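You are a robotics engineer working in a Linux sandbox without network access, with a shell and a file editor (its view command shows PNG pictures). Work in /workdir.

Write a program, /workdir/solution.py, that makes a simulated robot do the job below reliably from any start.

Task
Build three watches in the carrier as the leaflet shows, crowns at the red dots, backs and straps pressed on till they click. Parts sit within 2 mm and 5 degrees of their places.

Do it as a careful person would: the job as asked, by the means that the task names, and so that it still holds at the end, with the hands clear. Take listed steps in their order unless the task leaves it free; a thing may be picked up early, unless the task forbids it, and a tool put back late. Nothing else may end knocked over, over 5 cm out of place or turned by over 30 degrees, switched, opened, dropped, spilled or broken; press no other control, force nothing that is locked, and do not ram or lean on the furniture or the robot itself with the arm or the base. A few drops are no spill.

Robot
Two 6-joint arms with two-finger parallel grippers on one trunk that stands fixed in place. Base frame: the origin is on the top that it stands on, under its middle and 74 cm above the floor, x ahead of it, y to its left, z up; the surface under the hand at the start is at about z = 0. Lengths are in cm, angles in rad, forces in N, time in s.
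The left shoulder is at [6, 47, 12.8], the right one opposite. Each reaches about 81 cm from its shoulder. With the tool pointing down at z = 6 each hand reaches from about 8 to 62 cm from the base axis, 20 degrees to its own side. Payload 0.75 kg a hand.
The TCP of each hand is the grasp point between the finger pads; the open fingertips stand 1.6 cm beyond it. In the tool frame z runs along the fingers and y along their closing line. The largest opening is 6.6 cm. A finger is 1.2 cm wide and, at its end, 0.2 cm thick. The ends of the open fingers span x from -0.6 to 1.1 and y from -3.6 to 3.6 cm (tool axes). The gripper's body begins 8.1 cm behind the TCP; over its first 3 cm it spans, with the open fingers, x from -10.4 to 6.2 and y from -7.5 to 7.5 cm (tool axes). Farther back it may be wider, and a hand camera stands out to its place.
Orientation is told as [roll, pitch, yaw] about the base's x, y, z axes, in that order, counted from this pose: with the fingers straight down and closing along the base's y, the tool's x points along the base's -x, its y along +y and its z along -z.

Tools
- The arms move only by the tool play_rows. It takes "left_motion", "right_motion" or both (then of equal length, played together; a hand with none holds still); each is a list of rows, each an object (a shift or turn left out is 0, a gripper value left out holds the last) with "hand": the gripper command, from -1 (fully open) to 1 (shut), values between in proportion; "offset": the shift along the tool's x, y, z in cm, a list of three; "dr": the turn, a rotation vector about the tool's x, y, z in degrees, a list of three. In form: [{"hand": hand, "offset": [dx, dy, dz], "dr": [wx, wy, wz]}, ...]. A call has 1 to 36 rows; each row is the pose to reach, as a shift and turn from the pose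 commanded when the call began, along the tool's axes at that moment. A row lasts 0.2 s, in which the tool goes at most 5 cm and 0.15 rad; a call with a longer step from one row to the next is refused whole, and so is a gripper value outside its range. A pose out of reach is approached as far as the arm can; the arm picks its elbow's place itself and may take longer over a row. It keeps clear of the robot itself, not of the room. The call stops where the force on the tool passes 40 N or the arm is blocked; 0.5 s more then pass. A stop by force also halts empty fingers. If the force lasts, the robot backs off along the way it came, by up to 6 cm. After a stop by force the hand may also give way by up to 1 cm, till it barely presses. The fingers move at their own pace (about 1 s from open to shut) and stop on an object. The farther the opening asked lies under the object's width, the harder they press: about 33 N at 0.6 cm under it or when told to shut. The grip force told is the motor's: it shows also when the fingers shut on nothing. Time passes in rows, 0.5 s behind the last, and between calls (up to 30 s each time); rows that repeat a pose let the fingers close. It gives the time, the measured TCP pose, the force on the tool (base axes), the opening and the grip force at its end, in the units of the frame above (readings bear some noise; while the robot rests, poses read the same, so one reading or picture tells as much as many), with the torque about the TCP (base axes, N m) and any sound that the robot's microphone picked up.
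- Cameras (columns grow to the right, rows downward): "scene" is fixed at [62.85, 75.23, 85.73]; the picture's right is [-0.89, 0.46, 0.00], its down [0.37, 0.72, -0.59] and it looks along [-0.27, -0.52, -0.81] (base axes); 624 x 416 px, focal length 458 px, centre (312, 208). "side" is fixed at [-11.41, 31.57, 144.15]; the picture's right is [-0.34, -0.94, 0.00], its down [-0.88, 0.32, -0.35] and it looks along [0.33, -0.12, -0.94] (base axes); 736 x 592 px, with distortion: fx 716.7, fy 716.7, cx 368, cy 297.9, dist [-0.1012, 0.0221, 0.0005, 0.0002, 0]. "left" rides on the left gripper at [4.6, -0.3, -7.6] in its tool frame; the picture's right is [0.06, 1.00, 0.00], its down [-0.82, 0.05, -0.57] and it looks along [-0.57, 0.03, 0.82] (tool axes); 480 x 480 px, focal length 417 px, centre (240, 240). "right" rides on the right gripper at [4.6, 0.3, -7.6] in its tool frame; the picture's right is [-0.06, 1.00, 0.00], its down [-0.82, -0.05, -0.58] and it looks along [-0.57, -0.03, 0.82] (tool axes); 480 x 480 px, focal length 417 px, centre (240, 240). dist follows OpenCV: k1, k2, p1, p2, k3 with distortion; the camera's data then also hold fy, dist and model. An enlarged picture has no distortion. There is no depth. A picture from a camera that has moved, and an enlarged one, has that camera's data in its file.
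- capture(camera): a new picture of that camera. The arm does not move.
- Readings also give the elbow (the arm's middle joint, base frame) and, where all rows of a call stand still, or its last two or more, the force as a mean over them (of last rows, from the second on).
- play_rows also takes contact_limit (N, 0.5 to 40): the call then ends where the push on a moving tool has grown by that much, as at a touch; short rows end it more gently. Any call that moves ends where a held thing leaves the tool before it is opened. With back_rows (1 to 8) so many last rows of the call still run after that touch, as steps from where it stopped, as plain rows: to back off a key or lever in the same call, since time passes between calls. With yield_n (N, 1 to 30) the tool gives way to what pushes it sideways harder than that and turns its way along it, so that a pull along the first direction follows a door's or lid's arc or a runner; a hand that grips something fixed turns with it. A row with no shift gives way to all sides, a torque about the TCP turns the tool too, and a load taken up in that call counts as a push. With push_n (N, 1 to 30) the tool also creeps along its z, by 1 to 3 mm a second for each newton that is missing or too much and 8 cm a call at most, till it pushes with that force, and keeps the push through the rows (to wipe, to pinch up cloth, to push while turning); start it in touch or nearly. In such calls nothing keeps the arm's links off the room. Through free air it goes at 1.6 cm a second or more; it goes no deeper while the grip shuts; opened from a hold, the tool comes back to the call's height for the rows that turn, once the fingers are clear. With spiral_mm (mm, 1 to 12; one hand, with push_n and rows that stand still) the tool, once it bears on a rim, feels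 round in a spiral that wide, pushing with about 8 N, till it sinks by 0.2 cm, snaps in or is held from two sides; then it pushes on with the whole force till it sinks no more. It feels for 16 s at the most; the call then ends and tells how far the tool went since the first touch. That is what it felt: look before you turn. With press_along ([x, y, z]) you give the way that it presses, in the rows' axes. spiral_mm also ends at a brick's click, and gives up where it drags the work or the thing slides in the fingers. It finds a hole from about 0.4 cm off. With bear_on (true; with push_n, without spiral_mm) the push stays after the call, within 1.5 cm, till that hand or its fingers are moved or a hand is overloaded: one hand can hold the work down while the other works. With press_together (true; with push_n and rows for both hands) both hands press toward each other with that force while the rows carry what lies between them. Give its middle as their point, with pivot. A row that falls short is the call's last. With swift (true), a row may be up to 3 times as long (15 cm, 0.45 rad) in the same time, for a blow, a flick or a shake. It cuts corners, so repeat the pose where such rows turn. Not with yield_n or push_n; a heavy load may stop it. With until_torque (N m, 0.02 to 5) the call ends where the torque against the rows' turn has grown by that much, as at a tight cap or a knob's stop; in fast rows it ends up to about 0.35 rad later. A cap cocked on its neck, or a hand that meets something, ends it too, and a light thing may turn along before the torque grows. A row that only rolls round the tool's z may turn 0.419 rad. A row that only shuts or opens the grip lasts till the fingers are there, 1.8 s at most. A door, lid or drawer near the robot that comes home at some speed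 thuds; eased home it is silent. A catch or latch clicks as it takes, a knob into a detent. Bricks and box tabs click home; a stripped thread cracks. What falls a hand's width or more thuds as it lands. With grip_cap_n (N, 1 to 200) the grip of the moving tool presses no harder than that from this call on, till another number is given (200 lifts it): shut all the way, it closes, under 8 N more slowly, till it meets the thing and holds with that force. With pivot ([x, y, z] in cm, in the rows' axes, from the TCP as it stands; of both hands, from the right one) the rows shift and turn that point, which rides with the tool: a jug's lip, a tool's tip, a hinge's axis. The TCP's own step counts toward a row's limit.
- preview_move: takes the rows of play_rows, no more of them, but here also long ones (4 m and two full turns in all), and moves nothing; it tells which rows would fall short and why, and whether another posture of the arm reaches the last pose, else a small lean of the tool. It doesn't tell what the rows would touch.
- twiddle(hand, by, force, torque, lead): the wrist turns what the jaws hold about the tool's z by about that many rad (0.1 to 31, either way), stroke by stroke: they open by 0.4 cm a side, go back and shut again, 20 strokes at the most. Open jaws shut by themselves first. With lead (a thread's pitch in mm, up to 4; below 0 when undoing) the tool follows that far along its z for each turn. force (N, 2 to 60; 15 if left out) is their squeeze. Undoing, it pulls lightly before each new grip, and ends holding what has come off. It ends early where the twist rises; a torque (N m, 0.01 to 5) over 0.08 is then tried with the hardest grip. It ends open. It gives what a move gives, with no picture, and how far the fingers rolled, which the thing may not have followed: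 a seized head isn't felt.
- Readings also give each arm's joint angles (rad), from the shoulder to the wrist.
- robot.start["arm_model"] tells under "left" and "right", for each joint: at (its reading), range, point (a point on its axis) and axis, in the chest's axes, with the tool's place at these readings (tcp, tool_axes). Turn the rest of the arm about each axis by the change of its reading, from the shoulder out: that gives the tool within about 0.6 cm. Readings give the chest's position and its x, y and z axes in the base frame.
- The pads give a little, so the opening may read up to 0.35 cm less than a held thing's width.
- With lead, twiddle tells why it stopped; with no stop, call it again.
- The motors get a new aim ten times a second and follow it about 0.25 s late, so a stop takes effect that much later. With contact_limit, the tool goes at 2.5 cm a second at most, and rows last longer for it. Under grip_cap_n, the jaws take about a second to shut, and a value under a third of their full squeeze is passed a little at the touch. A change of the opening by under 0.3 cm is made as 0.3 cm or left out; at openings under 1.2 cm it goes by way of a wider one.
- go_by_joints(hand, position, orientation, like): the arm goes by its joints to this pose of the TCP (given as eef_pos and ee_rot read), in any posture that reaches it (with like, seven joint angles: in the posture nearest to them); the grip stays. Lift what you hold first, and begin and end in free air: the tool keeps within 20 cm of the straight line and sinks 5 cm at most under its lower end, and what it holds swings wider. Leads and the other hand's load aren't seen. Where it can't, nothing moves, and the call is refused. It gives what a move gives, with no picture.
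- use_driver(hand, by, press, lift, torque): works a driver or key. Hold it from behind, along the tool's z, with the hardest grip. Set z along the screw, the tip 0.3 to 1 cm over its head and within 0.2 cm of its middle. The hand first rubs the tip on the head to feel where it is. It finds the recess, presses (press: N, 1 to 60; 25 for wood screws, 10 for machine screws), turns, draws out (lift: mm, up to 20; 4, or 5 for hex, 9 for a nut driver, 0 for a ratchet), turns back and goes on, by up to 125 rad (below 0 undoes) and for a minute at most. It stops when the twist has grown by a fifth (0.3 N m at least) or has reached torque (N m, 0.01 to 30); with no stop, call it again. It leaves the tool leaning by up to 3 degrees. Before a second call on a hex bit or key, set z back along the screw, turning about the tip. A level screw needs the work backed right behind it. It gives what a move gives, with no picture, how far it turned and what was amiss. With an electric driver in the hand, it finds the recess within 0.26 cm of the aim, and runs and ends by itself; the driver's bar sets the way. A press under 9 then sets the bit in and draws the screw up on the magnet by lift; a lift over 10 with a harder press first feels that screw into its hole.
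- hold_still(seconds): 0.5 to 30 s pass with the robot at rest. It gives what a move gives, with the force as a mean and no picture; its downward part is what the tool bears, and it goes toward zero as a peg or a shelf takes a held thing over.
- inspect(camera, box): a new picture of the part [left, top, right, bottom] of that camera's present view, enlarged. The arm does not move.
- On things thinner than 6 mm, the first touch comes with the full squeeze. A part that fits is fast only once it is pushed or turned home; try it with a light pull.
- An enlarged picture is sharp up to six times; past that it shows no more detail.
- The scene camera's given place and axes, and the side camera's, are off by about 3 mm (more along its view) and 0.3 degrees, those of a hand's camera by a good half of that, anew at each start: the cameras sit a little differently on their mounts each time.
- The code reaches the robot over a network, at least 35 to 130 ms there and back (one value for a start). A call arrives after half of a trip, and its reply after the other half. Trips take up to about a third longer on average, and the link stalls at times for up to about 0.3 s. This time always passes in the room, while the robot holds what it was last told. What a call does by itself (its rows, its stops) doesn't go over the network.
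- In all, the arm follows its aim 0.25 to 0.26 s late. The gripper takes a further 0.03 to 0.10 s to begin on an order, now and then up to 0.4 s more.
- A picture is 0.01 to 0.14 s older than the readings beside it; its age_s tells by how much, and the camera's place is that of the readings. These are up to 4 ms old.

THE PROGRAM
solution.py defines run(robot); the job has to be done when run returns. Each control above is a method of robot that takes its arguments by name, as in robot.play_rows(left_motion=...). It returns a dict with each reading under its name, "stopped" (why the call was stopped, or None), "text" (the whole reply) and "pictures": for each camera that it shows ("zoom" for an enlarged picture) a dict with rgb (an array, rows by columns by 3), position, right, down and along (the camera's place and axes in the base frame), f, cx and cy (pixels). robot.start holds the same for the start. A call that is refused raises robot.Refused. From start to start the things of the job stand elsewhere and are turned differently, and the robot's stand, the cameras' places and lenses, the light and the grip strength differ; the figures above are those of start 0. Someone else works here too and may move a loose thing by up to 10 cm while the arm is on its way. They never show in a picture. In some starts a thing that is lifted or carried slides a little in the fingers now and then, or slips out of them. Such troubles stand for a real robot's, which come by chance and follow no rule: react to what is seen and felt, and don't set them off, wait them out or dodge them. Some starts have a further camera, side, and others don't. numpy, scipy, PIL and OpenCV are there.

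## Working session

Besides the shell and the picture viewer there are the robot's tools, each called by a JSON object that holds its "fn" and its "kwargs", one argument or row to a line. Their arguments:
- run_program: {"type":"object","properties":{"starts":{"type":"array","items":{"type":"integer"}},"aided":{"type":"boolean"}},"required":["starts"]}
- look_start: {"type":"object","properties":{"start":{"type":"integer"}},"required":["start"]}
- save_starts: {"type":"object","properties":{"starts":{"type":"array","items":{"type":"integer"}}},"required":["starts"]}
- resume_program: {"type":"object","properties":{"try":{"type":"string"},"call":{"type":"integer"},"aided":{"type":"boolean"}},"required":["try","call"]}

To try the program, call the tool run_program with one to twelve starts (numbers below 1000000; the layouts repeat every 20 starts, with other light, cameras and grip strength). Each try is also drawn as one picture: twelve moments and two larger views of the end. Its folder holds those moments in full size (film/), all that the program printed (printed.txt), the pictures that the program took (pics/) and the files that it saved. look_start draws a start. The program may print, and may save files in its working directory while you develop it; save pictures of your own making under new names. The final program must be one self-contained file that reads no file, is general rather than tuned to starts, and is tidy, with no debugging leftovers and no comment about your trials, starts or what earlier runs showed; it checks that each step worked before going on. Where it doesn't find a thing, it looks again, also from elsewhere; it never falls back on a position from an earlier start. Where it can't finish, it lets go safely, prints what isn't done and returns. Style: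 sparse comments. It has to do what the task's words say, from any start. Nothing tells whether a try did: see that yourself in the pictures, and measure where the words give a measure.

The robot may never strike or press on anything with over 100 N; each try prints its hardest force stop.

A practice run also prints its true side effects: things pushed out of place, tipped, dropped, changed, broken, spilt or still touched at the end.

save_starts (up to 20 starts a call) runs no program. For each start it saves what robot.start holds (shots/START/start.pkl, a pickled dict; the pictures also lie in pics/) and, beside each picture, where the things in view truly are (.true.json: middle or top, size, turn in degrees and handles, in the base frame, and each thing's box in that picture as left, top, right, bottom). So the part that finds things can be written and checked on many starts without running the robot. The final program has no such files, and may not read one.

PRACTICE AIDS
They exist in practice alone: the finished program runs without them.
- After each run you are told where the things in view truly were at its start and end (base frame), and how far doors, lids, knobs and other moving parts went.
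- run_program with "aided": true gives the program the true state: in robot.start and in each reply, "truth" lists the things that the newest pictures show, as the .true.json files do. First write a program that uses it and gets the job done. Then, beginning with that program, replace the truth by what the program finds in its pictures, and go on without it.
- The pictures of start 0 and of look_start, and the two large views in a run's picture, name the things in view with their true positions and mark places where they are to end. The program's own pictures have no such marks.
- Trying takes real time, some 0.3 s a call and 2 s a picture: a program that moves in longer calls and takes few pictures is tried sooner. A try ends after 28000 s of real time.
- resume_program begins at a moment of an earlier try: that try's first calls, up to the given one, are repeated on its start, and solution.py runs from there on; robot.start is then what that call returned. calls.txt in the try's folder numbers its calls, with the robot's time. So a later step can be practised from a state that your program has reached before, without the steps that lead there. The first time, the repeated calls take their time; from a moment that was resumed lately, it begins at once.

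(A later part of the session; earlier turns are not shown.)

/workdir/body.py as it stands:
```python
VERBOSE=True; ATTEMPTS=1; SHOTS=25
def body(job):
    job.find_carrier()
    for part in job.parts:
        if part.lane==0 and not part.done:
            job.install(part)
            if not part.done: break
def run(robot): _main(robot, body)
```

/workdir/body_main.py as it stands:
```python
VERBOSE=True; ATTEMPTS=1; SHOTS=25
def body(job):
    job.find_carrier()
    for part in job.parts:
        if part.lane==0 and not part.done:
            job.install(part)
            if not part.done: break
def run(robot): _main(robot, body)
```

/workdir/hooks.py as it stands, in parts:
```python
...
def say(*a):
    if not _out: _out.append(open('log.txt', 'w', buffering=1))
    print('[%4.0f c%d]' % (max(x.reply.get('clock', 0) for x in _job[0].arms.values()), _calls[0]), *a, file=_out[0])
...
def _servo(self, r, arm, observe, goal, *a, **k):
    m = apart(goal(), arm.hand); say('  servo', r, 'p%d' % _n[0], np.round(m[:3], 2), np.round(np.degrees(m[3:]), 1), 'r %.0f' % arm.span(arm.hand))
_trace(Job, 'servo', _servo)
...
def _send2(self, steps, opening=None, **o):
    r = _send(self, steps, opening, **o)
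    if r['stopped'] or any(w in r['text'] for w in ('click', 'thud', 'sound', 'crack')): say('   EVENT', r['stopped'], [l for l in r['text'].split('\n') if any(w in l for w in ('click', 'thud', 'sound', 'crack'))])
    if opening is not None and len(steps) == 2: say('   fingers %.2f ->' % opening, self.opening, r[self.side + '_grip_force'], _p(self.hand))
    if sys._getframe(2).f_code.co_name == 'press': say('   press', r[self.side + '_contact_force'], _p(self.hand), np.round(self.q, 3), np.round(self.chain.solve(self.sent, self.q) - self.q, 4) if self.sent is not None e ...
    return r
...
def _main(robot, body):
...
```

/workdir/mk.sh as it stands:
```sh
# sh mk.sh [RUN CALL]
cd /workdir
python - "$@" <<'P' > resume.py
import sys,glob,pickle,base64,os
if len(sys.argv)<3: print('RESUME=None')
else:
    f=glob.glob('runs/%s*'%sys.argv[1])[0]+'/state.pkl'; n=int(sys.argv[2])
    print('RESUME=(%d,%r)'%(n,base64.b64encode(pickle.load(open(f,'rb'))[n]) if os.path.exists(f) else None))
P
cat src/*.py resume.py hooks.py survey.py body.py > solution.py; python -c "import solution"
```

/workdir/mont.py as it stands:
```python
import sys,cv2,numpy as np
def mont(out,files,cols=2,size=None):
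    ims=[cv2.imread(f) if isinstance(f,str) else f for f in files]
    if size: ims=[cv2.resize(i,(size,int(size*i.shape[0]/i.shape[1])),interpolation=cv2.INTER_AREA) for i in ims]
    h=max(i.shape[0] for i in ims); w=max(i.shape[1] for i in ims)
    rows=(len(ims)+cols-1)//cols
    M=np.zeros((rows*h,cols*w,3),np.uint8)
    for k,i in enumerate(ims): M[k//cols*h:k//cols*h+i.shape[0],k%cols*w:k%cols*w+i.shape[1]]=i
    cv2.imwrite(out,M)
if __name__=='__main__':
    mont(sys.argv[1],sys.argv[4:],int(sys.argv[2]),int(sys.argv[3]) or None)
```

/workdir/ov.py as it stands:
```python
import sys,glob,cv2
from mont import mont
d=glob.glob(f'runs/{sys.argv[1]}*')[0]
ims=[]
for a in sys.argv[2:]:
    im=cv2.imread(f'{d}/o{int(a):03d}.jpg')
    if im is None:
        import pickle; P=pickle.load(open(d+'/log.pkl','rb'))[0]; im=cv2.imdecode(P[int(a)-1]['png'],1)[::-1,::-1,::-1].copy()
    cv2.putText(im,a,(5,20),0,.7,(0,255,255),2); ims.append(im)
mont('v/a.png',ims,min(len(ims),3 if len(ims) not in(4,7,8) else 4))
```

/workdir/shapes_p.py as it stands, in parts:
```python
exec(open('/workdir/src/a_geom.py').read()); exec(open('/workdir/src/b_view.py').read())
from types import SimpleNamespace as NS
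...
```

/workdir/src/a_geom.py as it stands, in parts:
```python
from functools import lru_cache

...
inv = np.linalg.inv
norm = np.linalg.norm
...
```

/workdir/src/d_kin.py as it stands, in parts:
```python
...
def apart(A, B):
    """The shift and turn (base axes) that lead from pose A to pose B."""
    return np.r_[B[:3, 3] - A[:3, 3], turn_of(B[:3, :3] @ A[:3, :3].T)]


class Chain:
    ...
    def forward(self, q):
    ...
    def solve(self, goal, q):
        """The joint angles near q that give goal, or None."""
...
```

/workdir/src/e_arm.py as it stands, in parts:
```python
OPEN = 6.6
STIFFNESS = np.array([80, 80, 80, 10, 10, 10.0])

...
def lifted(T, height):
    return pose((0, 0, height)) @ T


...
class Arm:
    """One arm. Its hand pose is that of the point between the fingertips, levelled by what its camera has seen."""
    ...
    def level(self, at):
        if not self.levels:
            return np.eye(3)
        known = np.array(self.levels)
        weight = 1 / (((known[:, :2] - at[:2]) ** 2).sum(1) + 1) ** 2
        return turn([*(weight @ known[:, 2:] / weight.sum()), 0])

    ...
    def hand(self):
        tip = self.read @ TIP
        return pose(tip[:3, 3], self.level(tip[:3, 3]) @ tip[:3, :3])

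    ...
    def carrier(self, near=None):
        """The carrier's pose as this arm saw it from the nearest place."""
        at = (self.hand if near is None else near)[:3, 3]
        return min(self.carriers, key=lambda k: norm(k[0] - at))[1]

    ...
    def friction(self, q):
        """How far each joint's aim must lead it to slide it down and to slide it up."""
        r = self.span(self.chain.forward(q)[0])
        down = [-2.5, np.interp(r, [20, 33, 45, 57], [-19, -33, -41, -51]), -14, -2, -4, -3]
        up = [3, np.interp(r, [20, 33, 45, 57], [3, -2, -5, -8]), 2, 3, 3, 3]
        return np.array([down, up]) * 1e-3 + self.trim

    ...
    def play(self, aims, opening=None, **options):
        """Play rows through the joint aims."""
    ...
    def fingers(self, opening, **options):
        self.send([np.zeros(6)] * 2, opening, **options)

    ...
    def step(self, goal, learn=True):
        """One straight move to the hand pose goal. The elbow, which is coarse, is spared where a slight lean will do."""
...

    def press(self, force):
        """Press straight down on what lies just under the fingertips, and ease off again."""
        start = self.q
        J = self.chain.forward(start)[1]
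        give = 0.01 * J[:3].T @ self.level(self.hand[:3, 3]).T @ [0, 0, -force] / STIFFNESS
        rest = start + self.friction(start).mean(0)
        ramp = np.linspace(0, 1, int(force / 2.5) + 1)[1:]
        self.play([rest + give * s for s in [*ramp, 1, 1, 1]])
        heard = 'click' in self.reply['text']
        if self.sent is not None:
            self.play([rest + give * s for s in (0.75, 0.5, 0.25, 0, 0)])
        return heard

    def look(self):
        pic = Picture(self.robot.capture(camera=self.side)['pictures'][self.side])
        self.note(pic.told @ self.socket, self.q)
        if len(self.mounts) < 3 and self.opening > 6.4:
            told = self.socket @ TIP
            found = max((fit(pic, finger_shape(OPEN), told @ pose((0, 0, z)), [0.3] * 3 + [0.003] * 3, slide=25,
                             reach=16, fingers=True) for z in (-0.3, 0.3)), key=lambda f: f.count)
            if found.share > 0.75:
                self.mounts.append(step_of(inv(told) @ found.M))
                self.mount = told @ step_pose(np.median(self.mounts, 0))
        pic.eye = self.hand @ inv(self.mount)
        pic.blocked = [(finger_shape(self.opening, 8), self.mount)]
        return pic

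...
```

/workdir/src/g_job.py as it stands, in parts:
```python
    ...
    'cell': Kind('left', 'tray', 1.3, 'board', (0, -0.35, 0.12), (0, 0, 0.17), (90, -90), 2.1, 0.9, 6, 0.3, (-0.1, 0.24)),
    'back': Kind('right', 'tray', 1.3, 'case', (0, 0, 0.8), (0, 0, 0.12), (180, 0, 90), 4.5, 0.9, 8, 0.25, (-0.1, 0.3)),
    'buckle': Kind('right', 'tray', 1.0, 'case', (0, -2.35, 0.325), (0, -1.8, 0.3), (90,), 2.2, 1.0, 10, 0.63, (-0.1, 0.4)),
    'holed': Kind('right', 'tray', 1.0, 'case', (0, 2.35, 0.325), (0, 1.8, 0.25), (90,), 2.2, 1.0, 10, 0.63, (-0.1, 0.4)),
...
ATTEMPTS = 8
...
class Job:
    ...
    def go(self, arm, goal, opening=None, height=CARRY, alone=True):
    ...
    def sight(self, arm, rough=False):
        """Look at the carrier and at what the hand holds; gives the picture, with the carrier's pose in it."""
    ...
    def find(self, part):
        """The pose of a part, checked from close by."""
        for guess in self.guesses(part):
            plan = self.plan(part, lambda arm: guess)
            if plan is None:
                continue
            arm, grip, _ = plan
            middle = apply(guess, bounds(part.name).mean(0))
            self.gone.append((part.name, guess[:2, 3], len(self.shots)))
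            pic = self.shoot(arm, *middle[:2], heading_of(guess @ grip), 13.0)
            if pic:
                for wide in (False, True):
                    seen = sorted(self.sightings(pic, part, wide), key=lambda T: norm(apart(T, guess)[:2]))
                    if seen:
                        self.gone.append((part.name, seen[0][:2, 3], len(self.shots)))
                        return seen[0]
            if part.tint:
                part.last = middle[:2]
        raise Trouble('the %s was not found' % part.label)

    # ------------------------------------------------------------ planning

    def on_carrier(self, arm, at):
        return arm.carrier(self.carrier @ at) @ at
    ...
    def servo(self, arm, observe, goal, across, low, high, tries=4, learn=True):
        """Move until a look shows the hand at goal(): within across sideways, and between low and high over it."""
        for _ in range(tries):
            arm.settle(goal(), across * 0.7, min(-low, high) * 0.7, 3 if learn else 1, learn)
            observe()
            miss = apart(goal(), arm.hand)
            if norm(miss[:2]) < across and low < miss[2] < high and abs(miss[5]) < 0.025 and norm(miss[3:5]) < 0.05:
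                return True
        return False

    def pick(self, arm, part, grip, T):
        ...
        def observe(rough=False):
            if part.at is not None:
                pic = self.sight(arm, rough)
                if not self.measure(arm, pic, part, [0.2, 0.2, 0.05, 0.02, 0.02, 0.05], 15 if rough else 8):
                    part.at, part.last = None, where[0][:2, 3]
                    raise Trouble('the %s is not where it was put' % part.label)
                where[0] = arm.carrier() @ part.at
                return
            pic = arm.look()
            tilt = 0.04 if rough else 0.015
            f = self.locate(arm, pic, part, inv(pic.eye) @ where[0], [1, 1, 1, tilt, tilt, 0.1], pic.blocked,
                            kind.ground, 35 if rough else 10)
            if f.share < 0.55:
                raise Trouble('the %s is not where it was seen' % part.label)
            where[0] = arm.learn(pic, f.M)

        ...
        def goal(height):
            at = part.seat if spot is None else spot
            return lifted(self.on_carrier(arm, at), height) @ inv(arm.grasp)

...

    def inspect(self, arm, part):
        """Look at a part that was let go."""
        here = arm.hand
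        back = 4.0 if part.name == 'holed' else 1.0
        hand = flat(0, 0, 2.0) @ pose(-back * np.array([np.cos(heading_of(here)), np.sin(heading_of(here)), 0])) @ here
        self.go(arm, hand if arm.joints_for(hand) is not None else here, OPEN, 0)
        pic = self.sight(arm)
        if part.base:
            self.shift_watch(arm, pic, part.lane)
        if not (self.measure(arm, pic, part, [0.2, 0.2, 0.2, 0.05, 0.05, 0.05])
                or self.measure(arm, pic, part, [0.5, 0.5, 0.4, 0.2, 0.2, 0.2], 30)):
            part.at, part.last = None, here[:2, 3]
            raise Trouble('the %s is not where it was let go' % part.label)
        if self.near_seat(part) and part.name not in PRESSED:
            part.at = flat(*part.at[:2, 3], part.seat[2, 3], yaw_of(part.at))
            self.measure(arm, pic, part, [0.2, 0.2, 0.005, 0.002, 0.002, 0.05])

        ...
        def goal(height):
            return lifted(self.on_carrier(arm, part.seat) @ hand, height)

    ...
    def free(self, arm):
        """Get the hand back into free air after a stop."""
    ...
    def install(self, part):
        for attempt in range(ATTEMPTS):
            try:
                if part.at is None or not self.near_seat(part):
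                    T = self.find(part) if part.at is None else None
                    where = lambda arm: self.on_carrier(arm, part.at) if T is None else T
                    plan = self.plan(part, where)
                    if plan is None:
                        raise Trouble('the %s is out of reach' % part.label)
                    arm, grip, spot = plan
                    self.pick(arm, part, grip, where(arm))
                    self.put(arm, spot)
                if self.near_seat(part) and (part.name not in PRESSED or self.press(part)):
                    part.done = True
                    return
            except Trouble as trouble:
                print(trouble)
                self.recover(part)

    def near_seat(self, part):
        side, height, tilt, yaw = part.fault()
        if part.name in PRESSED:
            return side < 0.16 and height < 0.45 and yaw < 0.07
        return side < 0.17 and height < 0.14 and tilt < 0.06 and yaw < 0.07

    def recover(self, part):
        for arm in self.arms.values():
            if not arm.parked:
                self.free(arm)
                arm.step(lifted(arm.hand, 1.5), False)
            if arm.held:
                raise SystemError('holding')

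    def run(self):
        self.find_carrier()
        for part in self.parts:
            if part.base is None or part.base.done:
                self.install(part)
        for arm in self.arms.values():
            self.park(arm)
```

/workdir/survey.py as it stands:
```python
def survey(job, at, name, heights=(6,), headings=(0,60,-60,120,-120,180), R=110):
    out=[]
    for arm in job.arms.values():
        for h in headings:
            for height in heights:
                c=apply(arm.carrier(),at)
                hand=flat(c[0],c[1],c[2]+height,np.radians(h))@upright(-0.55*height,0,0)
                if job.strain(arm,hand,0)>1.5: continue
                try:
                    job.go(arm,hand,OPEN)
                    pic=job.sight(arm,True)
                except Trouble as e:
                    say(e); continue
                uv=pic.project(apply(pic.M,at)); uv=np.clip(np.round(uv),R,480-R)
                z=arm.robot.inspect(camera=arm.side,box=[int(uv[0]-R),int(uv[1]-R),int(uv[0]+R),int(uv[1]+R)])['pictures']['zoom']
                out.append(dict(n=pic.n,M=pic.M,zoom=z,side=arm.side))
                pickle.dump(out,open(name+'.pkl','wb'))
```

{"fn": "resume_program", "kwargs": {
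  "try": "027_start25",
  "call": 67,
  "aided": true
}}

```text
start 25: the program ran to its end; ended at 146 s after 25 calls; force stops 0; side effects: none; picture: runs/029_start25/film.png
truly, at the start (base frame, cm): black watch case middle [30.9, 50.4, 0.5], turned 108.0 degrees; framed main board middle [41.9, 35.4, 1.5], turned -82.0 degrees; silver watch cell middle [34.4, 34.3, 1.5], turned -82.0 degrees; white watch case middle [26.1, 21.3, 0.5], turned 179.0 degrees; framed main board middle [42.9, 27.9, 1.5], turned -82.0 degrees; silver watch cell middle [35.4, 26.9, 1.5], turned -82.0 degrees; pink watch case middle [21.3, 33.3, 0.5], turned -114.0 degrees; framed main board middle [44.0, 20.5, 1.5], turned -82.0 degrees; silver watch cell middle [36.4, 19.5, 1.5], turned -82.0 degrees; black back cover middle [23.1, -43.4, 1.6], turned -78.0 degrees; black buckle strap middle [35.0, -40.3, 1.4], turned -78.0 degrees; black holed strap middle [37.2, -44.5, 1.3], turned -78.0 degrees; white back cover middle [20.0, -28.7, 1.6], turned -78.0 degrees; white buckle strap middle [31.2, -22.3, 1.4], turned -78.0 degrees; white holed strap middle [33.4, -26.5, 1.3], turned -78.0 degrees; pink back cover middle [21.6, -36.1, 1.6], turned -78.0 degrees
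truly, at the end (base frame, cm): black watch case middle [30.9, 50.4, 0.5], turned 108.0 degrees; framed main board middle [41.9, 35.4, 1.5], turned -82.0 degrees; silver watch cell middle [34.4, 34.3, 1.5], turned -82.0 degrees; white watch case middle [30.0, -0.1, 1.9], turned -90.0 degrees; framed main board middle [29.9, 0.0, 1.9], turned -89.0 degrees; silver watch cell middle [29.5, 0.0, 2.1], turned -89.0 degrees; pink watch case middle [21.3, 33.3, 0.5], turned -114.0 degrees; framed main board middle [44.0, 20.5, 1.5], turned -82.0 degrees; silver watch cell middle [36.4, 19.5, 1.5], turned -82.0 degrees; black back cover middle [23.1, -43.4, 1.6], turned -78.0 degrees; black buckle strap middle [35.0, -40.3, 1.4], turned -78.0 degrees; black holed strap middle [37.2, -44.5, 1.3], turned -78.0 degrees; white back cover middle [20.0, -28.7, 1.6], turned -78.0 degrees; white buckle strap middle [31.2, -22.3, 1.4], turned -78.0 degrees; white holed strap middle [33.4, -26.5, 1.3], turned -78.0 degrees; pink back cover middle [21.6, -36.1, 1.6], turned -78.0 degrees
the left arm was stopped: stopped in row 18 (left hand): the held thing left the tool; the commanded pose is now the measured one
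~~~^^^^^^
  File "solution.py", line 1532, in _install2
    _save(self); _install(self, part); _save(self)
                 ~~~~~~~~^^^^^^^^^^^^
  File "solution.py", line 1473, in new
    r = old(self, *a, **k)
  File "solution.py", line 1398, in install
    self.recover(part)
    ~~~~~~~~~~~~^^^^^^
  File "solution.py", line 1412, in recover
    raise SystemError('holding')
SystemError: holding

real 78.15494418144226
```

```bash
cd /workdir && cut -c1-200 runs/029*/log.txt | grep -v 'fit p[0-9]* carrier'
```

```text
[ 122 c72]   guess [ 36.36  26.94   1.35 -83.32]
[ 125 c74] FOUND cell of the white watch [ 35.74  26.97   1.5  -84.87] p2
[ 128 c77]     fit p4 cell share 0.90 n 326 err 0.28 moved [-0.19 -0.07 -0.27] [-1.1  0.4  0.1]
[ 130 c78]    fingers 3.00 -> 3.02 0.0 [35.68 26.76  4.76  5.11]
[ 132 c81]     fit p6 cell share 0.90 n 321 err 0.60 moved [-0.02 -0.1  -0.01] [0.  0.3 0.2]
[ 134 c84]     fit p8 cell share 0.88 n 311 err 0.55 moved [0.   0.01 0.03] [-0.1  0.   0. ]
[ 134 c84]   servo True p8 [-0.02  0.03 -0.13] [-0.   0.6 -0.2] r 36
[ 136 c87]     fit p10 cell share 0.81 n 254 err 0.50 moved [ 0.01 -0.04  0.03] [-0.2 -0.3 -0.2]
[ 136 c87]   servo True p10 [-0.    0.02 -0.03] [0.5 0.8 0. ] r 36
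[ 138 c88]    fingers 0.00 -> 2.05 5.3 [35.62 27.14  1.43  5.33]
[ 139 c89]  picked cell of the white watch left heading 90 lean 0 opening 2.05 4.7 [-0.   -0.   -0.03] [-0.  -0.8  0. ]
[ 144 c90]    EVENT stopped in row 18 (left hand): the held thing left the tool; the commanded pose is now the measured one []
[ 144 c90]   ! put the left arm was stopped: stopped in row 18 (left hand): the held thing left the tool; the commanded pose is now the measured one
[ 146 c92] Traceback (most recent call last):
  File "solution.py", line 1392, in install
    self.put(arm, spot)
    ~~~~~~~~^^^^^^^^^^^
  File "solution.py", line 1473, in new
    r = old(self, *a, **k)
  File "solution.py", line 1310, in put
    self.go(arm, goal(3.0))
    ~~~~~~~^^^^^^^^^^^^^^^^
  File "solution.py", line 1016, in go
    arm.travel(goal, height, opening)
    ~~~~~~~~~~^^^^^^^^^^^^^^^^^^^^^^^
  File "solution.py", line 828, in travel
    self.follow(path, opening)
    ~~~~~~~~~~~^^^^^^^^^^^^^^^
  File "solution.py", line 802, in follow
    raise Trouble('the %s arm was stopped: %s' % (self.side, self.reply['stopped']))
<run_path>.Trouble: the left arm was stopped: stopped in row 18 (left hand): the held thing left the tool; the commanded pose is now the measured one

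During handling of the above exception, another exception occurred:

Traceback (most recent call last):
  File "solution.py", line 1539, in _main
    body(job)
    ~~~~^^^^^
  File "solution.py", line 1567, in body
    job.install(part)
    ~~~~~~~~~~~^^^^^^
  File "solution.py", line 1532, in _install2
    _save(self); _install(self, part); _save(self)
                 ~~~~~~~~^^^^^^^^^^^^
  File "solution.py", line 1473, in new
    r = old(self, *a, **k)
  File "solution.py", line 1398, in install
    self.recover(part)
    ~~~~~~~~~~~~^^^^^^
  File "solution.py", line 1412, in recover
    raise SystemError('holding')
SystemError: holding
```

```bash
cd /workdir && python - <<'E'
s=open('src/g_job.py').read()
old=s[s.index("    def recover(self, part):"):s.index("    def run(self):")]
s=s.replace(old,'''    def recover(self, part):
        for arm in self.arms.values():
            if not arm.parked:
                self.free(arm)
                arm.step(lifted(arm.hand, 1.5), False)
            if arm.held:
                arm.fingers(0)
                if arm.opening > 1.0:
                    raise SystemError('holding')
                arm.held, part.last = None, arm.hand[:2, 3]

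''')
old=s[s.index("                if part.at is None or not self.near_seat(part):"):s.index("                    where = lambda arm")]
s=s.replace(old,'''                T = self.find(part) if part.at is None else None
                if part.at is None or not self.near_seat(part):
''')
s=s.replace("""                        self.gone.append((part.name, seen[0][:2, 3], len(self.shots)))
                        return seen[0]
""","""                        self.gone.append((part.name, seen[0][:2, 3], len(self.shots)))
                        at = inv(arm.carrier()) @ seen[0]
                        if abs(at[0, 3]) < 13 and -13 < at[1, 3] < 15:
                            part.at = at
                            self.go(arm, lifted(seen[0] @ grip, 3.0), OPEN)
                            self.inspect(arm, part, True)
                            return None
                        return seen[0]
""")
s=s.replace("""    def inspect(self, arm, part):""","""    def inspect(self, arm, part, rough=False):""")
s=s.replace("""        pic = self.sight(arm)
        if part.base:""","""        pic = self.sight(arm, rough)
        if part.base:""")
open('src/g_job.py','w').write(s)
E
sed -i 's/ATTEMPTS=1/ATTEMPTS=2/' body.py; cp body.py body_main.py; sh mk.sh 027_start25 67
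```

```text
(no output)
```

{"fn": "resume_program", "kwargs": {
  "try": "027_start25",
  "call": 67,
  "aided": true
}}

```text
start 25: the program ran to its end; ended at 210 s after 75 calls; force stops 1, the hardest at 45 N; side effects: none; picture: runs/030_start25/film.png
truly, at the start (base frame, cm): black watch case middle [30.9, 50.4, 0.5], turned 108.0 degrees; framed main board middle [41.9, 35.4, 1.5], turned -82.0 degrees; silver watch cell middle [34.4, 34.3, 1.5], turned -82.0 degrees; white watch case middle [26.1, 21.3, 0.5], turned 179.0 degrees; framed main board middle [42.9, 27.9, 1.5], turned -82.0 degrees; silver watch cell middle [35.4, 26.9, 1.5], turned -82.0 degrees; pink watch case middle [21.3, 33.3, 0.5], turned -114.0 degrees; framed main board middle [44.0, 20.5, 1.5], turned -82.0 degrees; silver watch cell middle [36.4, 19.5, 1.5], turned -82.0 degrees; black back cover middle [23.1, -43.4, 1.6], turned -78.0 degrees; black buckle strap middle [35.0, -40.3, 1.4], turned -78.0 degrees; black holed strap middle [37.2, -44.5, 1.3], turned -78.0 degrees; white back cover middle [20.0, -28.7, 1.6], turned -78.0 degrees; white buckle strap middle [31.2, -22.3, 1.4], turned -78.0 degrees; white holed strap middle [33.4, -26.5, 1.3], turned -78.0 degrees; pink back cover middle [21.6, -36.1, 1.6], turned -78.0 degrees
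truly, at the end (base frame, cm): black watch case middle [30.9, 50.4, 0.5], turned 108.0 degrees; framed main board middle [41.9, 35.4, 1.5], turned -82.0 degrees; silver watch cell middle [34.4, 34.3, 1.5], turned -82.0 degrees; white watch case middle [30.0, -0.1, 1.9], turned -90.0 degrees; framed main board middle [30.0, 0.1, 1.9], turned -90.0 degrees; silver watch cell middle [35.4, 26.9, 1.5], turned -82.0 degrees; pink watch case middle [21.3, 33.3, 0.5], turned -114.0 degrees; framed main board middle [44.0, 20.5, 1.5], turned -82.0 degrees; silver watch cell middle [29.6, 0.1, 2.1], turned -90.0 degrees; black back cover middle [23.1, -43.4, 1.6], turned -78.0 degrees; black buckle strap middle [35.0, -40.3, 1.4], turned -78.0 degrees; black holed strap middle [37.2, -44.5, 1.3], turned -78.0 degrees; white back cover middle [29.9, 0.0, 2.6], turned -90.0 degrees; white buckle strap middle [31.2, -22.3, 1.4], turned -78.0 degrees; white holed strap middle [33.4, -26.5, 1.3], turned -78.0 degrees; pink back cover middle [21.6, -36.1, 1.6], turned -78.0 degrees
e 872, in press
    self.play([rest + give * s for s in [*ramp, 1, 1, 1]])
    ~~~~~~~~~^^^^^^^^^^^^^^^^^^^^^^^^^^^^^^^^^^^^^^^^^^^^^
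  File "solution.py", line 771, in play
    step = apart(last, T)
  File "solution.py", line 620, in apart
    return np.r_[B[:3, 3] - A[:3, 3], turn_of(B[:3, :3] @ A[:3, :3].T)]
                            ~^^^^^^^
TypeError: 'NoneType' object is not subscriptable

real 64.41953253746033
```

```bash
cd /workdir && cut -c1-200 runs/030*/log.txt | grep -v 'fit p[0-9]* carrier' | tail -n +11 | head -120
```

```text
[ 142 c90]     fit p10 cell share 0.81 n 181 err 0.29 moved [ 0.01 -0.02 -0.  ] [-0.3 -1.2 -0.4]
[ 145 c93]     fit p12 cell share 0.88 n 190 err 0.29 moved [ 0.   -0.01  0.02] [-0.1 -0.1 -0. ]
[ 148 c97]     fit p14 cell share 0.88 n 191 err 0.29 moved [ 0. -0.  0.] [-0.1 -0.   0. ]
[ 153 c102]     fit p16 cell share 0.88 n 188 err 0.27 moved [-0.   -0.    0.01] [-0.  0.  0.]
[ 153 c102]   servo True p16 [-0.03 -0.01  0.01] [0.2 0.4 0.1] r 52
[ 154 c105]     fit p18 cell share 0.88 n 229 err 0.28 moved [-0.    0.01 -0.03] [ 0.4 -0.2 -0.2]
[ 154 c105]   servo True p18 [ 0.02 -0.01  0.04] [ 0.1  0.2 -0.1] r 52
[ 156 c106]    fingers 2.37 -> 2.36 0.0 [29.95  0.34  1.91 -1.54]
[ 159 c109]     fit p19 case share 0.98 n 113 err 0.38 moved [ 0.01 -0.   -0.  ] [-0.   0.   0.1]
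[ 159 c110]     fit p20 cell share 0.89 n 317 err 0.49 moved [-0.03  0.02  0.11] [0.1 1.7 0.5]
[ 159 c110]  seen p20 [-0.04  0.05  0.11] [-0.1  1.8  0.3] True
[ 159 c111]     fit p21 cell share 0.69 n 204 err 0.58 moved [0.02 0.06 0.  ] [ 0.  -0.  -0.8]
[ 159 c111]  put seat
[ 159 c111] INSTALL cell of the white watch True real 33
[ 168 c114]   guess [ 20.73 -29.45   1.35 -78.89]
[ 175 c116] FOUND back of the white watch [ 20.25 -29.26   1.35 -78.84] p23
[ 178 c118]     fit p24 back share 1.00 n 259 err 0.26 moved [ 0.    0.09 -0.13] [-0.9 -0.3  0.7]
[ 180 c119]    fingers 5.40 -> 5.4 0.1 [ 20.13 -29.3    4.54 100.99]
[ 181 c121]     fit p25 back share 0.99 n 256 err 0.37 moved [ 0.   -0.05  0.01] [-0.1  0.2  0.2]
[ 181 c121]   servo True p25 [0.03 0.02 0.05] [-0.1 -0.1 -0.1] r 23
[ 183 c123]     fit p26 back share 1.00 n 266 err 0.47 moved [-0.02 -0.03 -0.03] [-0.1  0.3  0. ]
[ 183 c123]   servo True p26 [ 0.01 -0.    0.07] [-0.1  0.1  0.1] r 23
[ 185 c124]    fingers 0.00 -> 4.45 6.5 [ 20.37 -29.22   1.42 102.37]
[ 187 c125]  picked back of the white watch right heading 180 lean 6 opening 4.45 6.3 [0.01 0.   0.07] [-0.  -0.1  0. ]
[ 191 c127]     fit p27 back share 0.93 n 193 err 0.55 moved [0.   0.   0.01] [0.  0.1 0. ]
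[ 195 c130]     fit p28 back share 0.91 n 159 err 0.32 moved [-0.02  0.   -0.01] [ 0.  -0.5 -0.1]
[ 195 c130]   servo True p28 [-0.02  0.07  0.  ] [-0.3 -0.1 -0.4] r 53
[ 196 c132]     fit p29 back share 0.97 n 155 err 0.34 moved [-0.01  0.   -0.02] [-0.   0.1  0. ]
[ 196 c132]   servo True p29 [-0.04  0.05  0.04] [-0.4  0.3 -0.1] r 52
[ 199 c133]    fingers 5.25 -> 5.26 0.0 [30.42 -0.53  2.51 89.67]
[ 202 c136]     fit p30 case share 0.88 n 65 err 0.30 moved [-0.03 -0.    0.  ] [ 0.  0. -0.]
[ 202 c136]     fit p30 back share 1.00 n 153 err 0.21 moved [-0.01  0.04  0.07] [0.5 0.8 0.1]
[ 202 c136]  seen p30 [-0.02 -0.01  0.07] [ 0.2  0.3 -0. ] True
[ 202 c136]  put seat
[ 206 c140]   servo True p32 [-0.03  0.02  0.01] [-0.   0.   0.3] r 53
[ 210 c142]    EVENT stopped in row 7 (right hand): the force on the tool passed its limit at 45 N (the readings are from after the stop); the commanded pose is now the measured one []
[ 210 c142]    press [1.8, 4.9, 1.3] [30.31 -0.45  2.82 89.9 ] [ 1.101  0.726  1.077 -0.022  1.377 -0.464] [-0.0037  0.0813  0.0455  0.0027  0.0014 -0.0004]
[ 210 c142] Traceback (most recent call last):
  File "solution.py", line 1548, in _main
    body(job)
    ~~~~^^^^^
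  File "solution.py", line 1576, in body
    job.install(part)
    ~~~~~~~~~~~^^^^^^
  File "solution.py", line 1541, in _install2
    _save(self); _install(self, part); _save(self)
                 ~~~~~~~~^^^^^^^^^^^^
  File "solution.py", line 1482, in new
    r = old(self, *a, **k)
  File "solution.py", line 1399, in install
    if self.near_seat(part) and (part.name not in PRESSED or self.press(part)):
                                                             ~~~~~~~~~~^^^^^^
  File "solution.py", line 1482, in new
    r = old(self, *a, **k)
  File "solution.py", line 1372, in press
    clicked = any(arm.press(force) for force in (16, 24, 32))
  File "solution.py", line 1372, in <genexpr>
    clicked = any(arm.press(force) for force in (16, 24, 32))
                  ~~~~~~~~~^^^^^^^
  File "solution.py", line 872, in press
    self.play([rest + give * s for s in [*ramp, 1, 1, 1]])
    ~~~~~~~~~^^^^^^^^^^^^^^^^^^^^^^^^^^^^^^^^^^^^^^^^^^^^^
  File "solution.py", line 771, in play
    step = apart(last, T)
  File "solution.py", line 620, in apart
    return np.r_[B[:3, 3] - A[:3, 3], turn_of(B[:3, :3] @ A[:3, :3].T)]
                            ~^^^^^^^
TypeError: 'NoneType' object is not subscriptable
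```

```bash
cd /workdir && cat > body.py <<'E'
VERBOSE=True; ATTEMPTS=1; SHOTS=25
def body(job):
    part=[p for p in job.parts if p.name=='back' and p.lane==0][0]
    arm=job.arms['right']; 
    def press(self,force):
        start=self.q; J=self.chain.forward(start)[1]
        give=0.01*J[:3].T@self.level(self.hand[:3,3]).T@[0,0,-1.0]/STIFFNESS
        rest=start+self.friction(start).mean(0); last=0
        for f in (0,1,2,3,4,5,6,7,8,9,10,11):
            r=self.play([rest+give*f]*4)
            say(f,r['right_contact_force'],np.round(self.hand[:3,3],3),r['stopped'],[l for l in r['text'].split('\n') if not l.startswith(('left','right','chest','clock'))])
            if self.sent is None: break
        else:
            self.play([rest+give*f for f in (8,6,4,2,0,0)])
        return True
    Arm.press=press
    job.install(part)
def run(robot): _main(robot, body)
E
sh mk.sh 030_start25 111
```

```text
(no output)
```

{"fn": "resume_program", "kwargs": {
  "try": "030_start25",
  "call": 111,
  "aided": true
}}

```text
start 25: the program ran to its end; ended at 237 s after 53 calls; force stops 0; side effects: none; picture: runs/031_start25/film.png
truly, at the start (base frame, cm): black watch case middle [30.9, 50.4, 0.5], turned 108.0 degrees; framed main board middle [41.9, 35.4, 1.5], turned -82.0 degrees; silver watch cell middle [34.4, 34.3, 1.5], turned -82.0 degrees; white watch case middle [26.1, 21.3, 0.5], turned 179.0 degrees; framed main board middle [42.9, 27.9, 1.5], turned -82.0 degrees; silver watch cell middle [35.4, 26.9, 1.5], turned -82.0 degrees; pink watch case middle [21.3, 33.3, 0.5], turned -114.0 degrees; framed main board middle [44.0, 20.5, 1.5], turned -82.0 degrees; silver watch cell middle [36.4, 19.5, 1.5], turned -82.0 degrees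; black back cover middle [23.1, -43.4, 1.6], turned -78.0 degrees; black buckle strap middle [35.0, -40.3, 1.4], turned -78.0 degrees; black holed strap middle [37.2, -44.5, 1.3], turned -78.0 degrees; white back cover middle [20.0, -28.7, 1.6], turned -78.0 degrees; white buckle strap middle [31.2, -22.3, 1.4], turned -78.0 degrees; white holed strap middle [33.4, -26.5, 1.3], turned -78.0 degrees; pink back cover middle [21.6, -36.1, 1.6], turned -78.0 degrees
truly, at the end (base frame, cm): black watch case middle [30.9, 50.4, 0.5], turned 108.0 degrees; framed main board middle [41.9, 35.4, 1.5], turned -82.0 degrees; silver watch cell middle [34.4, 34.3, 1.5], turned -82.0 degrees; white watch case middle [30.0, -0.2, 1.9], turned -90.0 degrees; framed main board middle [30.0, 0.0, 1.9], turned -90.0 degrees; silver watch cell middle [35.4, 26.9, 1.5], turned -82.0 degrees; pink watch case middle [21.3, 33.3, 0.5], turned -114.0 degrees; framed main board middle [44.0, 20.5, 1.5], turned -82.0 degrees; silver watch cell middle [29.7, 0.1, 2.1], turned -90.0 degrees; black back cover middle [23.1, -43.4, 1.6], turned -78.0 degrees; black buckle strap middle [35.0, -40.3, 1.4], turned -78.0 degrees; black holed strap middle [37.2, -44.5, 1.3], turned -78.0 degrees; white back cover middle [30.0, 0.0, 2.6], turned -90.0 degrees; white buckle strap middle [31.2, -22.3, 1.4], turned -78.0 degrees; white holed strap middle [33.4, -26.5, 1.3], turned -78.0 degrees; pink back cover middle [21.6, -36.1, 1.6], turned -78.0 degrees
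real 80.7180814743042
```

```bash
cd /workdir && cut -c1-400 runs/031*/log.txt | grep -v 'fit p\|   press' | tail -n 22
```

```text
[ 188 c128]  picked back of the white watch right heading 180 lean 6 opening 4.45 7.2 [-0.01  0.    0.09] [ 0.  -0.1  0. ]
[ 200 c136]   servo True p8 [-0.05  0.05  0.05] [-0.5  0.1  0. ] r 53
[ 202 c138]   servo True p9 [0.04 0.1  0.01] [-0.3  0.3  0. ] r 53
[ 204 c139]    fingers 5.25 -> 5.26 0.0 [30.49 -0.45  2.48 89.78]
[ 207 c142]  seen p10 [-0.07  0.02  0.08] [-0.  -0.1  0.1] True
[ 207 c142]  put seat
[ 213 c147]   servo True p12 [-0.02  0.08 -0.02] [-0.   0.  -0.2] r 53
[ 216 c149] 0 [2.6, 4.8, 0.1] [30.592 -0.522  2.933] None []
[ 218 c150] 1 [4.3, 10.0, 4.0] [30.602 -0.5    2.923] None []
[ 219 c151] 2 [-2.2, -5.2, 1.8] [30.592 -0.53   2.933] None []
[ 220 c152] 3 [2.0, 4.0, 9.2] [30.59  -0.552  2.923] None []
[ 222 c153] 4 [1.8, 4.0, 10.7] [30.59  -0.572  2.923] None []
[ 223 c154] 5 [-0.1, 0.4, 12.9] [30.57  -0.582  2.933] None []
[ 225 c155] 6 [-0.6, -0.6, 15.8] [30.558 -0.579  2.932] None []
[ 226 c156] 7 [2.1, 4.6, 18.7] [30.592 -0.552  2.843] None ['heard: snap']
[ 228 c157] 8 [4.5, 9.8, 24.8] [30.594 -0.562  2.843] None []
[ 229 c158] 9 [0.4, -0.6, 20.6] [30.587 -0.582  2.853] None []
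[ 230 c159] 10 [1.4, 4.4, 24.8] [30.564 -0.619  2.852] None []
[ 232 c160] 11 [2.5, 5.0, 30.6] [30.552 -0.639  2.852] None []
[ 237 c164]  seen p13 [-0.02  0.   -0.03] [-0.  -0.2 -0.3] True
[ 237 c164]  pressed back of the white watch True
[ 237 c164] INSTALL back of the white watch True real 81
```

```bash
cd /workdir && python - <<'E'
s=open('src/e_arm.py').read()
old=s[s.index("    def press(self, force):"):s.index("    def look(self):")]
s=s.replace(old,'''    def press(self):
        """Press straight down on what lies under the fingertips, harder until it clicks; says whether it did."""
        J = self.chain.forward(self.q)[1]
        give = 0.01 * J[:3].T @ self.level(self.hand[:3, 3]).T @ [0, 0, -1.0] / STIFFNESS
        rest = self.q + self.friction(self.q).mean(0)
        last = 0
        for force in (12, 17, 22, 27, 32, 37, 42):
            reply = self.play([rest + give * f for f in [*np.arange(last, force, 3)[1:], force, force, force]])
            last, heard = force, re.search('heard:.*(snap|click)', reply['text'])
            if heard or self.sent is None or reply[self.side + '_contact_force'][2] > 31:
                break
        if self.sent is not None:
            self.play([rest + give * last * s for s in (0.75, 0.5, 0.25, 0, 0)])
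        return bool(heard)

''').replace("STIFFNESS = np.array([80, 80, 80, 10, 10, 10.0])","STIFFNESS = np.array([215, 215, 215, 27, 27, 27.0])")
open('src/e_arm.py','w').write(s)
s=open('src/a_geom.py').read()
s=s.replace("from functools import lru_cache","import re\nfrom functools import lru_cache")
open('src/a_geom.py','w').write(s)
s=open('src/g_job.py').read()
s=s.replace("clicked = any(arm.press(force) for force in (16, 24, 32))","clicked = arm.press()").replace("'case', (0, 0, 0.8),","'case', (0, 0, 0.78),")
s=s.replace("(180, 0, 90), 4.5, 0.9, 8, 0.25, (-0.1, 0.3))","(180, 0, 90), 4.5, 0.9, 8, 0.3, (0.0, 0.3))")
open('src/g_job.py','w').write(s)
s=open('hooks.py').read()
s=s.replace("""any(w in r['text'] for w in ('click', 'thud', 'sound', 'crack')): say('   EVENT', r['stopped'], [l for l in r['text'].split('\\n') if any(w in l for w in ('click', 'thud', 'sound', 'crack'))])""","""'heard' in r['text']: say('   EVENT', (r['stopped'] or '')[:90], [l for l in r['text'].split('\\n') if 'heard' in l])""")
s=s.replace(""", np.round(self.q, 3), np.round(self.chain.solve(self.sent, self.q) - self.q, 4) if self.sent is not None else None)""",")")
open('hooks.py','w').write(s)
E
cp body_main.py body.py; sed -i 's/ATTEMPTS=2/ATTEMPTS=1/' body.py; sh mk.sh 031_start25 164
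```

```text
(no output)
```

{"fn": "resume_program", "kwargs": {
  "try": "031_start25",
  "call": 164,
  "aided": true
}}

```text
start 25: the program ran to its end; ended at 262 s after 19 calls; force stops 0; side effects: none; picture: runs/032_start25/film.png
truly, at the start (base frame, cm): black watch case middle [30.9, 50.4, 0.5], turned 108.0 degrees; framed main board middle [41.9, 35.4, 1.5], turned -82.0 degrees; silver watch cell middle [34.4, 34.3, 1.5], turned -82.0 degrees; white watch case middle [26.1, 21.3, 0.5], turned 179.0 degrees; framed main board middle [42.9, 27.9, 1.5], turned -82.0 degrees; silver watch cell middle [35.4, 26.9, 1.5], turned -82.0 degrees; pink watch case middle [21.3, 33.3, 0.5], turned -114.0 degrees; framed main board middle [44.0, 20.5, 1.5], turned -82.0 degrees; silver watch cell middle [36.4, 19.5, 1.5], turned -82.0 degrees; black back cover middle [23.1, -43.4, 1.6], turned -78.0 degrees; black buckle strap middle [35.0, -40.3, 1.4], turned -78.0 degrees; black holed strap middle [37.2, -44.5, 1.3], turned -78.0 degrees; white back cover middle [20.0, -28.7, 1.6], turned -78.0 degrees; white buckle strap middle [31.2, -22.3, 1.4], turned -78.0 degrees; white holed strap middle [33.4, -26.5, 1.3], turned -78.0 degrees; pink back cover middle [21.6, -36.1, 1.6], turned -78.0 degrees
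truly, at the end (base frame, cm): black watch case middle [30.9, 50.4, 0.5], turned 108.0 degrees; framed main board middle [41.9, 35.4, 1.5], turned -82.0 degrees; silver watch cell middle [34.4, 34.3, 1.5], turned -82.0 degrees; white watch case middle [30.0, -0.2, 1.9], turned -90.0 degrees; framed main board middle [30.0, 0.0, 1.9], turned -90.0 degrees; silver watch cell middle [35.4, 26.9, 1.5], turned -82.0 degrees; pink watch case middle [21.3, 33.3, 0.5], turned -114.0 degrees; framed main board middle [44.0, 20.5, 1.5], turned -82.0 degrees; silver watch cell middle [29.7, 0.1, 2.1], turned -90.0 degrees; black back cover middle [23.1, -43.4, 1.6], turned -78.0 degrees; black buckle strap middle [35.0, -40.3, 1.4], turned -78.0 degrees; black holed strap middle [37.2, -44.5, 1.3], turned -78.0 degrees; white back cover middle [30.0, 0.0, 2.6], turned -90.0 degrees; white buckle strap middle [31.2, -22.3, 1.4], turned -78.0 degrees; white holed strap middle [33.5, -26.5, 1.3], turned -78.0 degrees; pink back cover middle [21.6, -36.1, 1.6], turned -78.0 degrees
the fingers did not get down round the buckle strap of the white watch
real 74.10208749771118
```

```bash
cd /workdir && cut -c1-200 runs/032*/log.txt | grep -v 'fit p[0-9]* carrier' | head -100
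```

```text
[ 244 c169]   guess [ 36.79 -22.36   1.43 -79.12]
[ 248 c171] FOUND buckle strap of the white watch [ 36.22 -22.04   1.08 -78.63] p2
[ 251 c173]     fit p3 buckle share 1.00 n 131 err 0.13 moved [-0.17 -0.17 -0.18] [-0.1 -0.   0.3]
[ 253 c174]    fingers 3.20 -> 3.13 0.1 [ 34.51 -22.32   4.45  11.23]
[ 255 c176]     fit p4 buckle share 1.00 n 137 err 0.15 moved [-0.05  0.02  0.02] [-0.  -0.   0.1]
[ 255 c176]   servo True p4 [-0.01 -0.08  0.01] [ 0.2 -0.  -0. ] r 38
[ 256 c178]     fit p5 buckle share 1.00 n 138 err 0.23 moved [ 0.03  0.02 -0.06] [-0.5 -0.  -0.1]
[ 258 c180]     fit p6 buckle share 1.00 n 137 err 0.26 moved [ 0.01 -0.02 -0.02] [-0.2 -0.   0.1]
[ 260 c182]     fit p7 buckle share 1.00 n 137 err 0.24 moved [-0.02  0.04  0.01] [-0.3 -0.  -0.1]
[ 260 c182]   servo False p7 [0.03 0.04 0.13] [ 0.5 -1.   0.2] r 38
[ 260 c182]   ! pick the fingers did not get down round the buckle strap of the white watch
[ 262 c183] INSTALL buckle strap of the white watch False real 74
```

```bash
cd /workdir && python ov.py 032 1 2 3 7
```

```text
[ WARN:0@0.007] global loadsave.cpp:275 findDecoder imread_('runs/032_start25/o001.jpg'): can't open/read file: check file path/integrity
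[ WARN:0@0.013] global loadsave.cpp:275 findDecoder imread_('runs/032_start25/o002.jpg'): can't open/read file: check file path/integrity
```

View /workdir/v/a.png

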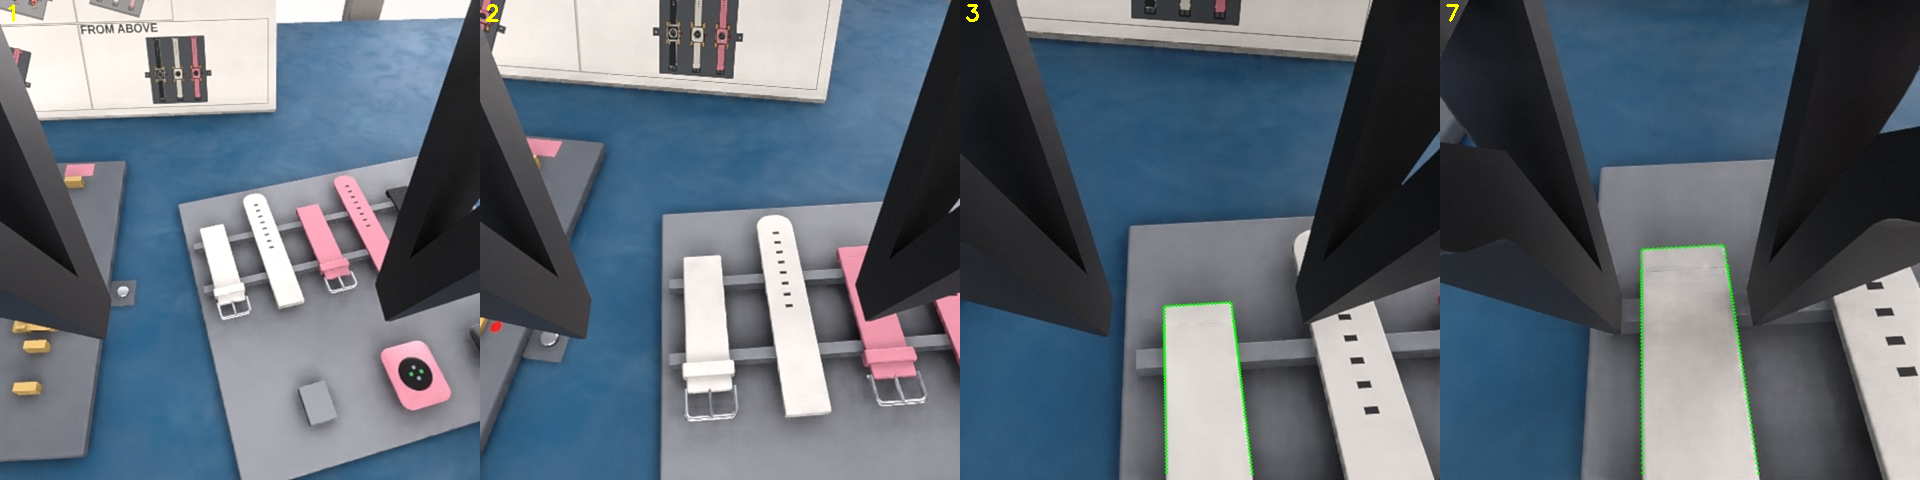

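```bash
cd /workdir && python - <<'E'
s=open('src/g_job.py').read()
s=s.replace("(0, -1.8, 0.3), (90,)","(0, -3.1, 0.25), (90,)")
s=s.replace("""            miss = apart(goal(), arm.hand)
            if norm(miss[:2]) < across""","""            point = arm.grasp if arm.held else np.eye(4)
            miss = apart(goal() @ point, arm.hand @ point)
            if norm(miss[:2]) < across""")
open('src/g_job.py','w').write(s)
s=open('hooks.py').read()
s=s.replace("m = apart(goal(), arm.hand); say('  servo'","g = arm.grasp if arm.held else np.eye(4); m = apart(goal() @ g, arm.hand @ g); say('  servo'")
open('hooks.py','w').write(s)
E
sh mk.sh 031_start25 164
```

```text
(no output)
```

{"fn": "resume_program", "kwargs": {
  "try": "031_start25",
  "call": 164,
  "aided": true
}}

```text
start 25: the program ran to its end; ended at 352 s after 86 calls; force stops 0; side effects: none; picture: runs/033_start25/film.png
truly, at the start (base frame, cm): black watch case middle [30.9, 50.4, 0.5], turned 108.0 degrees; framed main board middle [41.9, 35.4, 1.5], turned -82.0 degrees; silver watch cell middle [34.4, 34.3, 1.5], turned -82.0 degrees; white watch case middle [26.1, 21.3, 0.5], turned 179.0 degrees; framed main board middle [42.9, 27.9, 1.5], turned -82.0 degrees; silver watch cell middle [35.4, 26.9, 1.5], turned -82.0 degrees; pink watch case middle [21.3, 33.3, 0.5], turned -114.0 degrees; framed main board middle [44.0, 20.5, 1.5], turned -82.0 degrees; silver watch cell middle [36.4, 19.5, 1.5], turned -82.0 degrees; black back cover middle [23.1, -43.4, 1.6], turned -78.0 degrees; black buckle strap middle [35.0, -40.3, 1.4], turned -78.0 degrees; black holed strap middle [37.2, -44.5, 1.3], turned -78.0 degrees; white back cover middle [20.0, -28.7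, 1.6], turned -78.0 degrees; white buckle strap middle [31.2, -22.3, 1.4], turned -78.0 degrees; white holed strap middle [33.4, -26.5, 1.3], turned -78.0 degrees; pink back cover middle [21.6, -36.1, 1.6], turned -78.0 degrees
truly, at the end (base frame, cm): black watch case middle [30.9, 50.4, 0.5], turned 108.0 degrees; framed main board middle [41.9, 35.4, 1.5], turned -82.0 degrees; silver watch cell middle [34.4, 34.3, 1.5], turned -82.0 degrees; white watch case middle [30.0, -0.1, 1.9], turned -90.0 degrees; silver watch cell middle [35.4, 26.9, 1.5], turned -82.0 degrees; pink watch case middle [21.3, 33.3, 0.5], turned -114.0 degrees; framed main board middle [44.0, 20.5, 1.5], turned -82.0 degrees; black back cover middle [23.1, -43.4, 1.6], turned -78.0 degrees; black buckle strap middle [35.0, -40.3, 1.4], turned -78.0 degrees; black holed strap middle [37.2, -44.5, 1.3], turned -78.0 degrees; white back cover middle [30.0, 0.0, 2.6], turned -90.0 degrees; white buckle strap middle [23.1, 0.0, 2.2], turned -91.0 degrees; white holed strap middle [38.3, -0.1, 2.1], turned -90.0 degrees; pink back cover middle [21.6, -36.1, 1.6], turned -78.0 degrees; pink buckle strap middle [33.1, -31.3, 1.4], turned -78.0 degrees; pink holed strap middle [35.3, -35.5, 1.3], turned -78.0 degrees
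real 89.46277260780334
```

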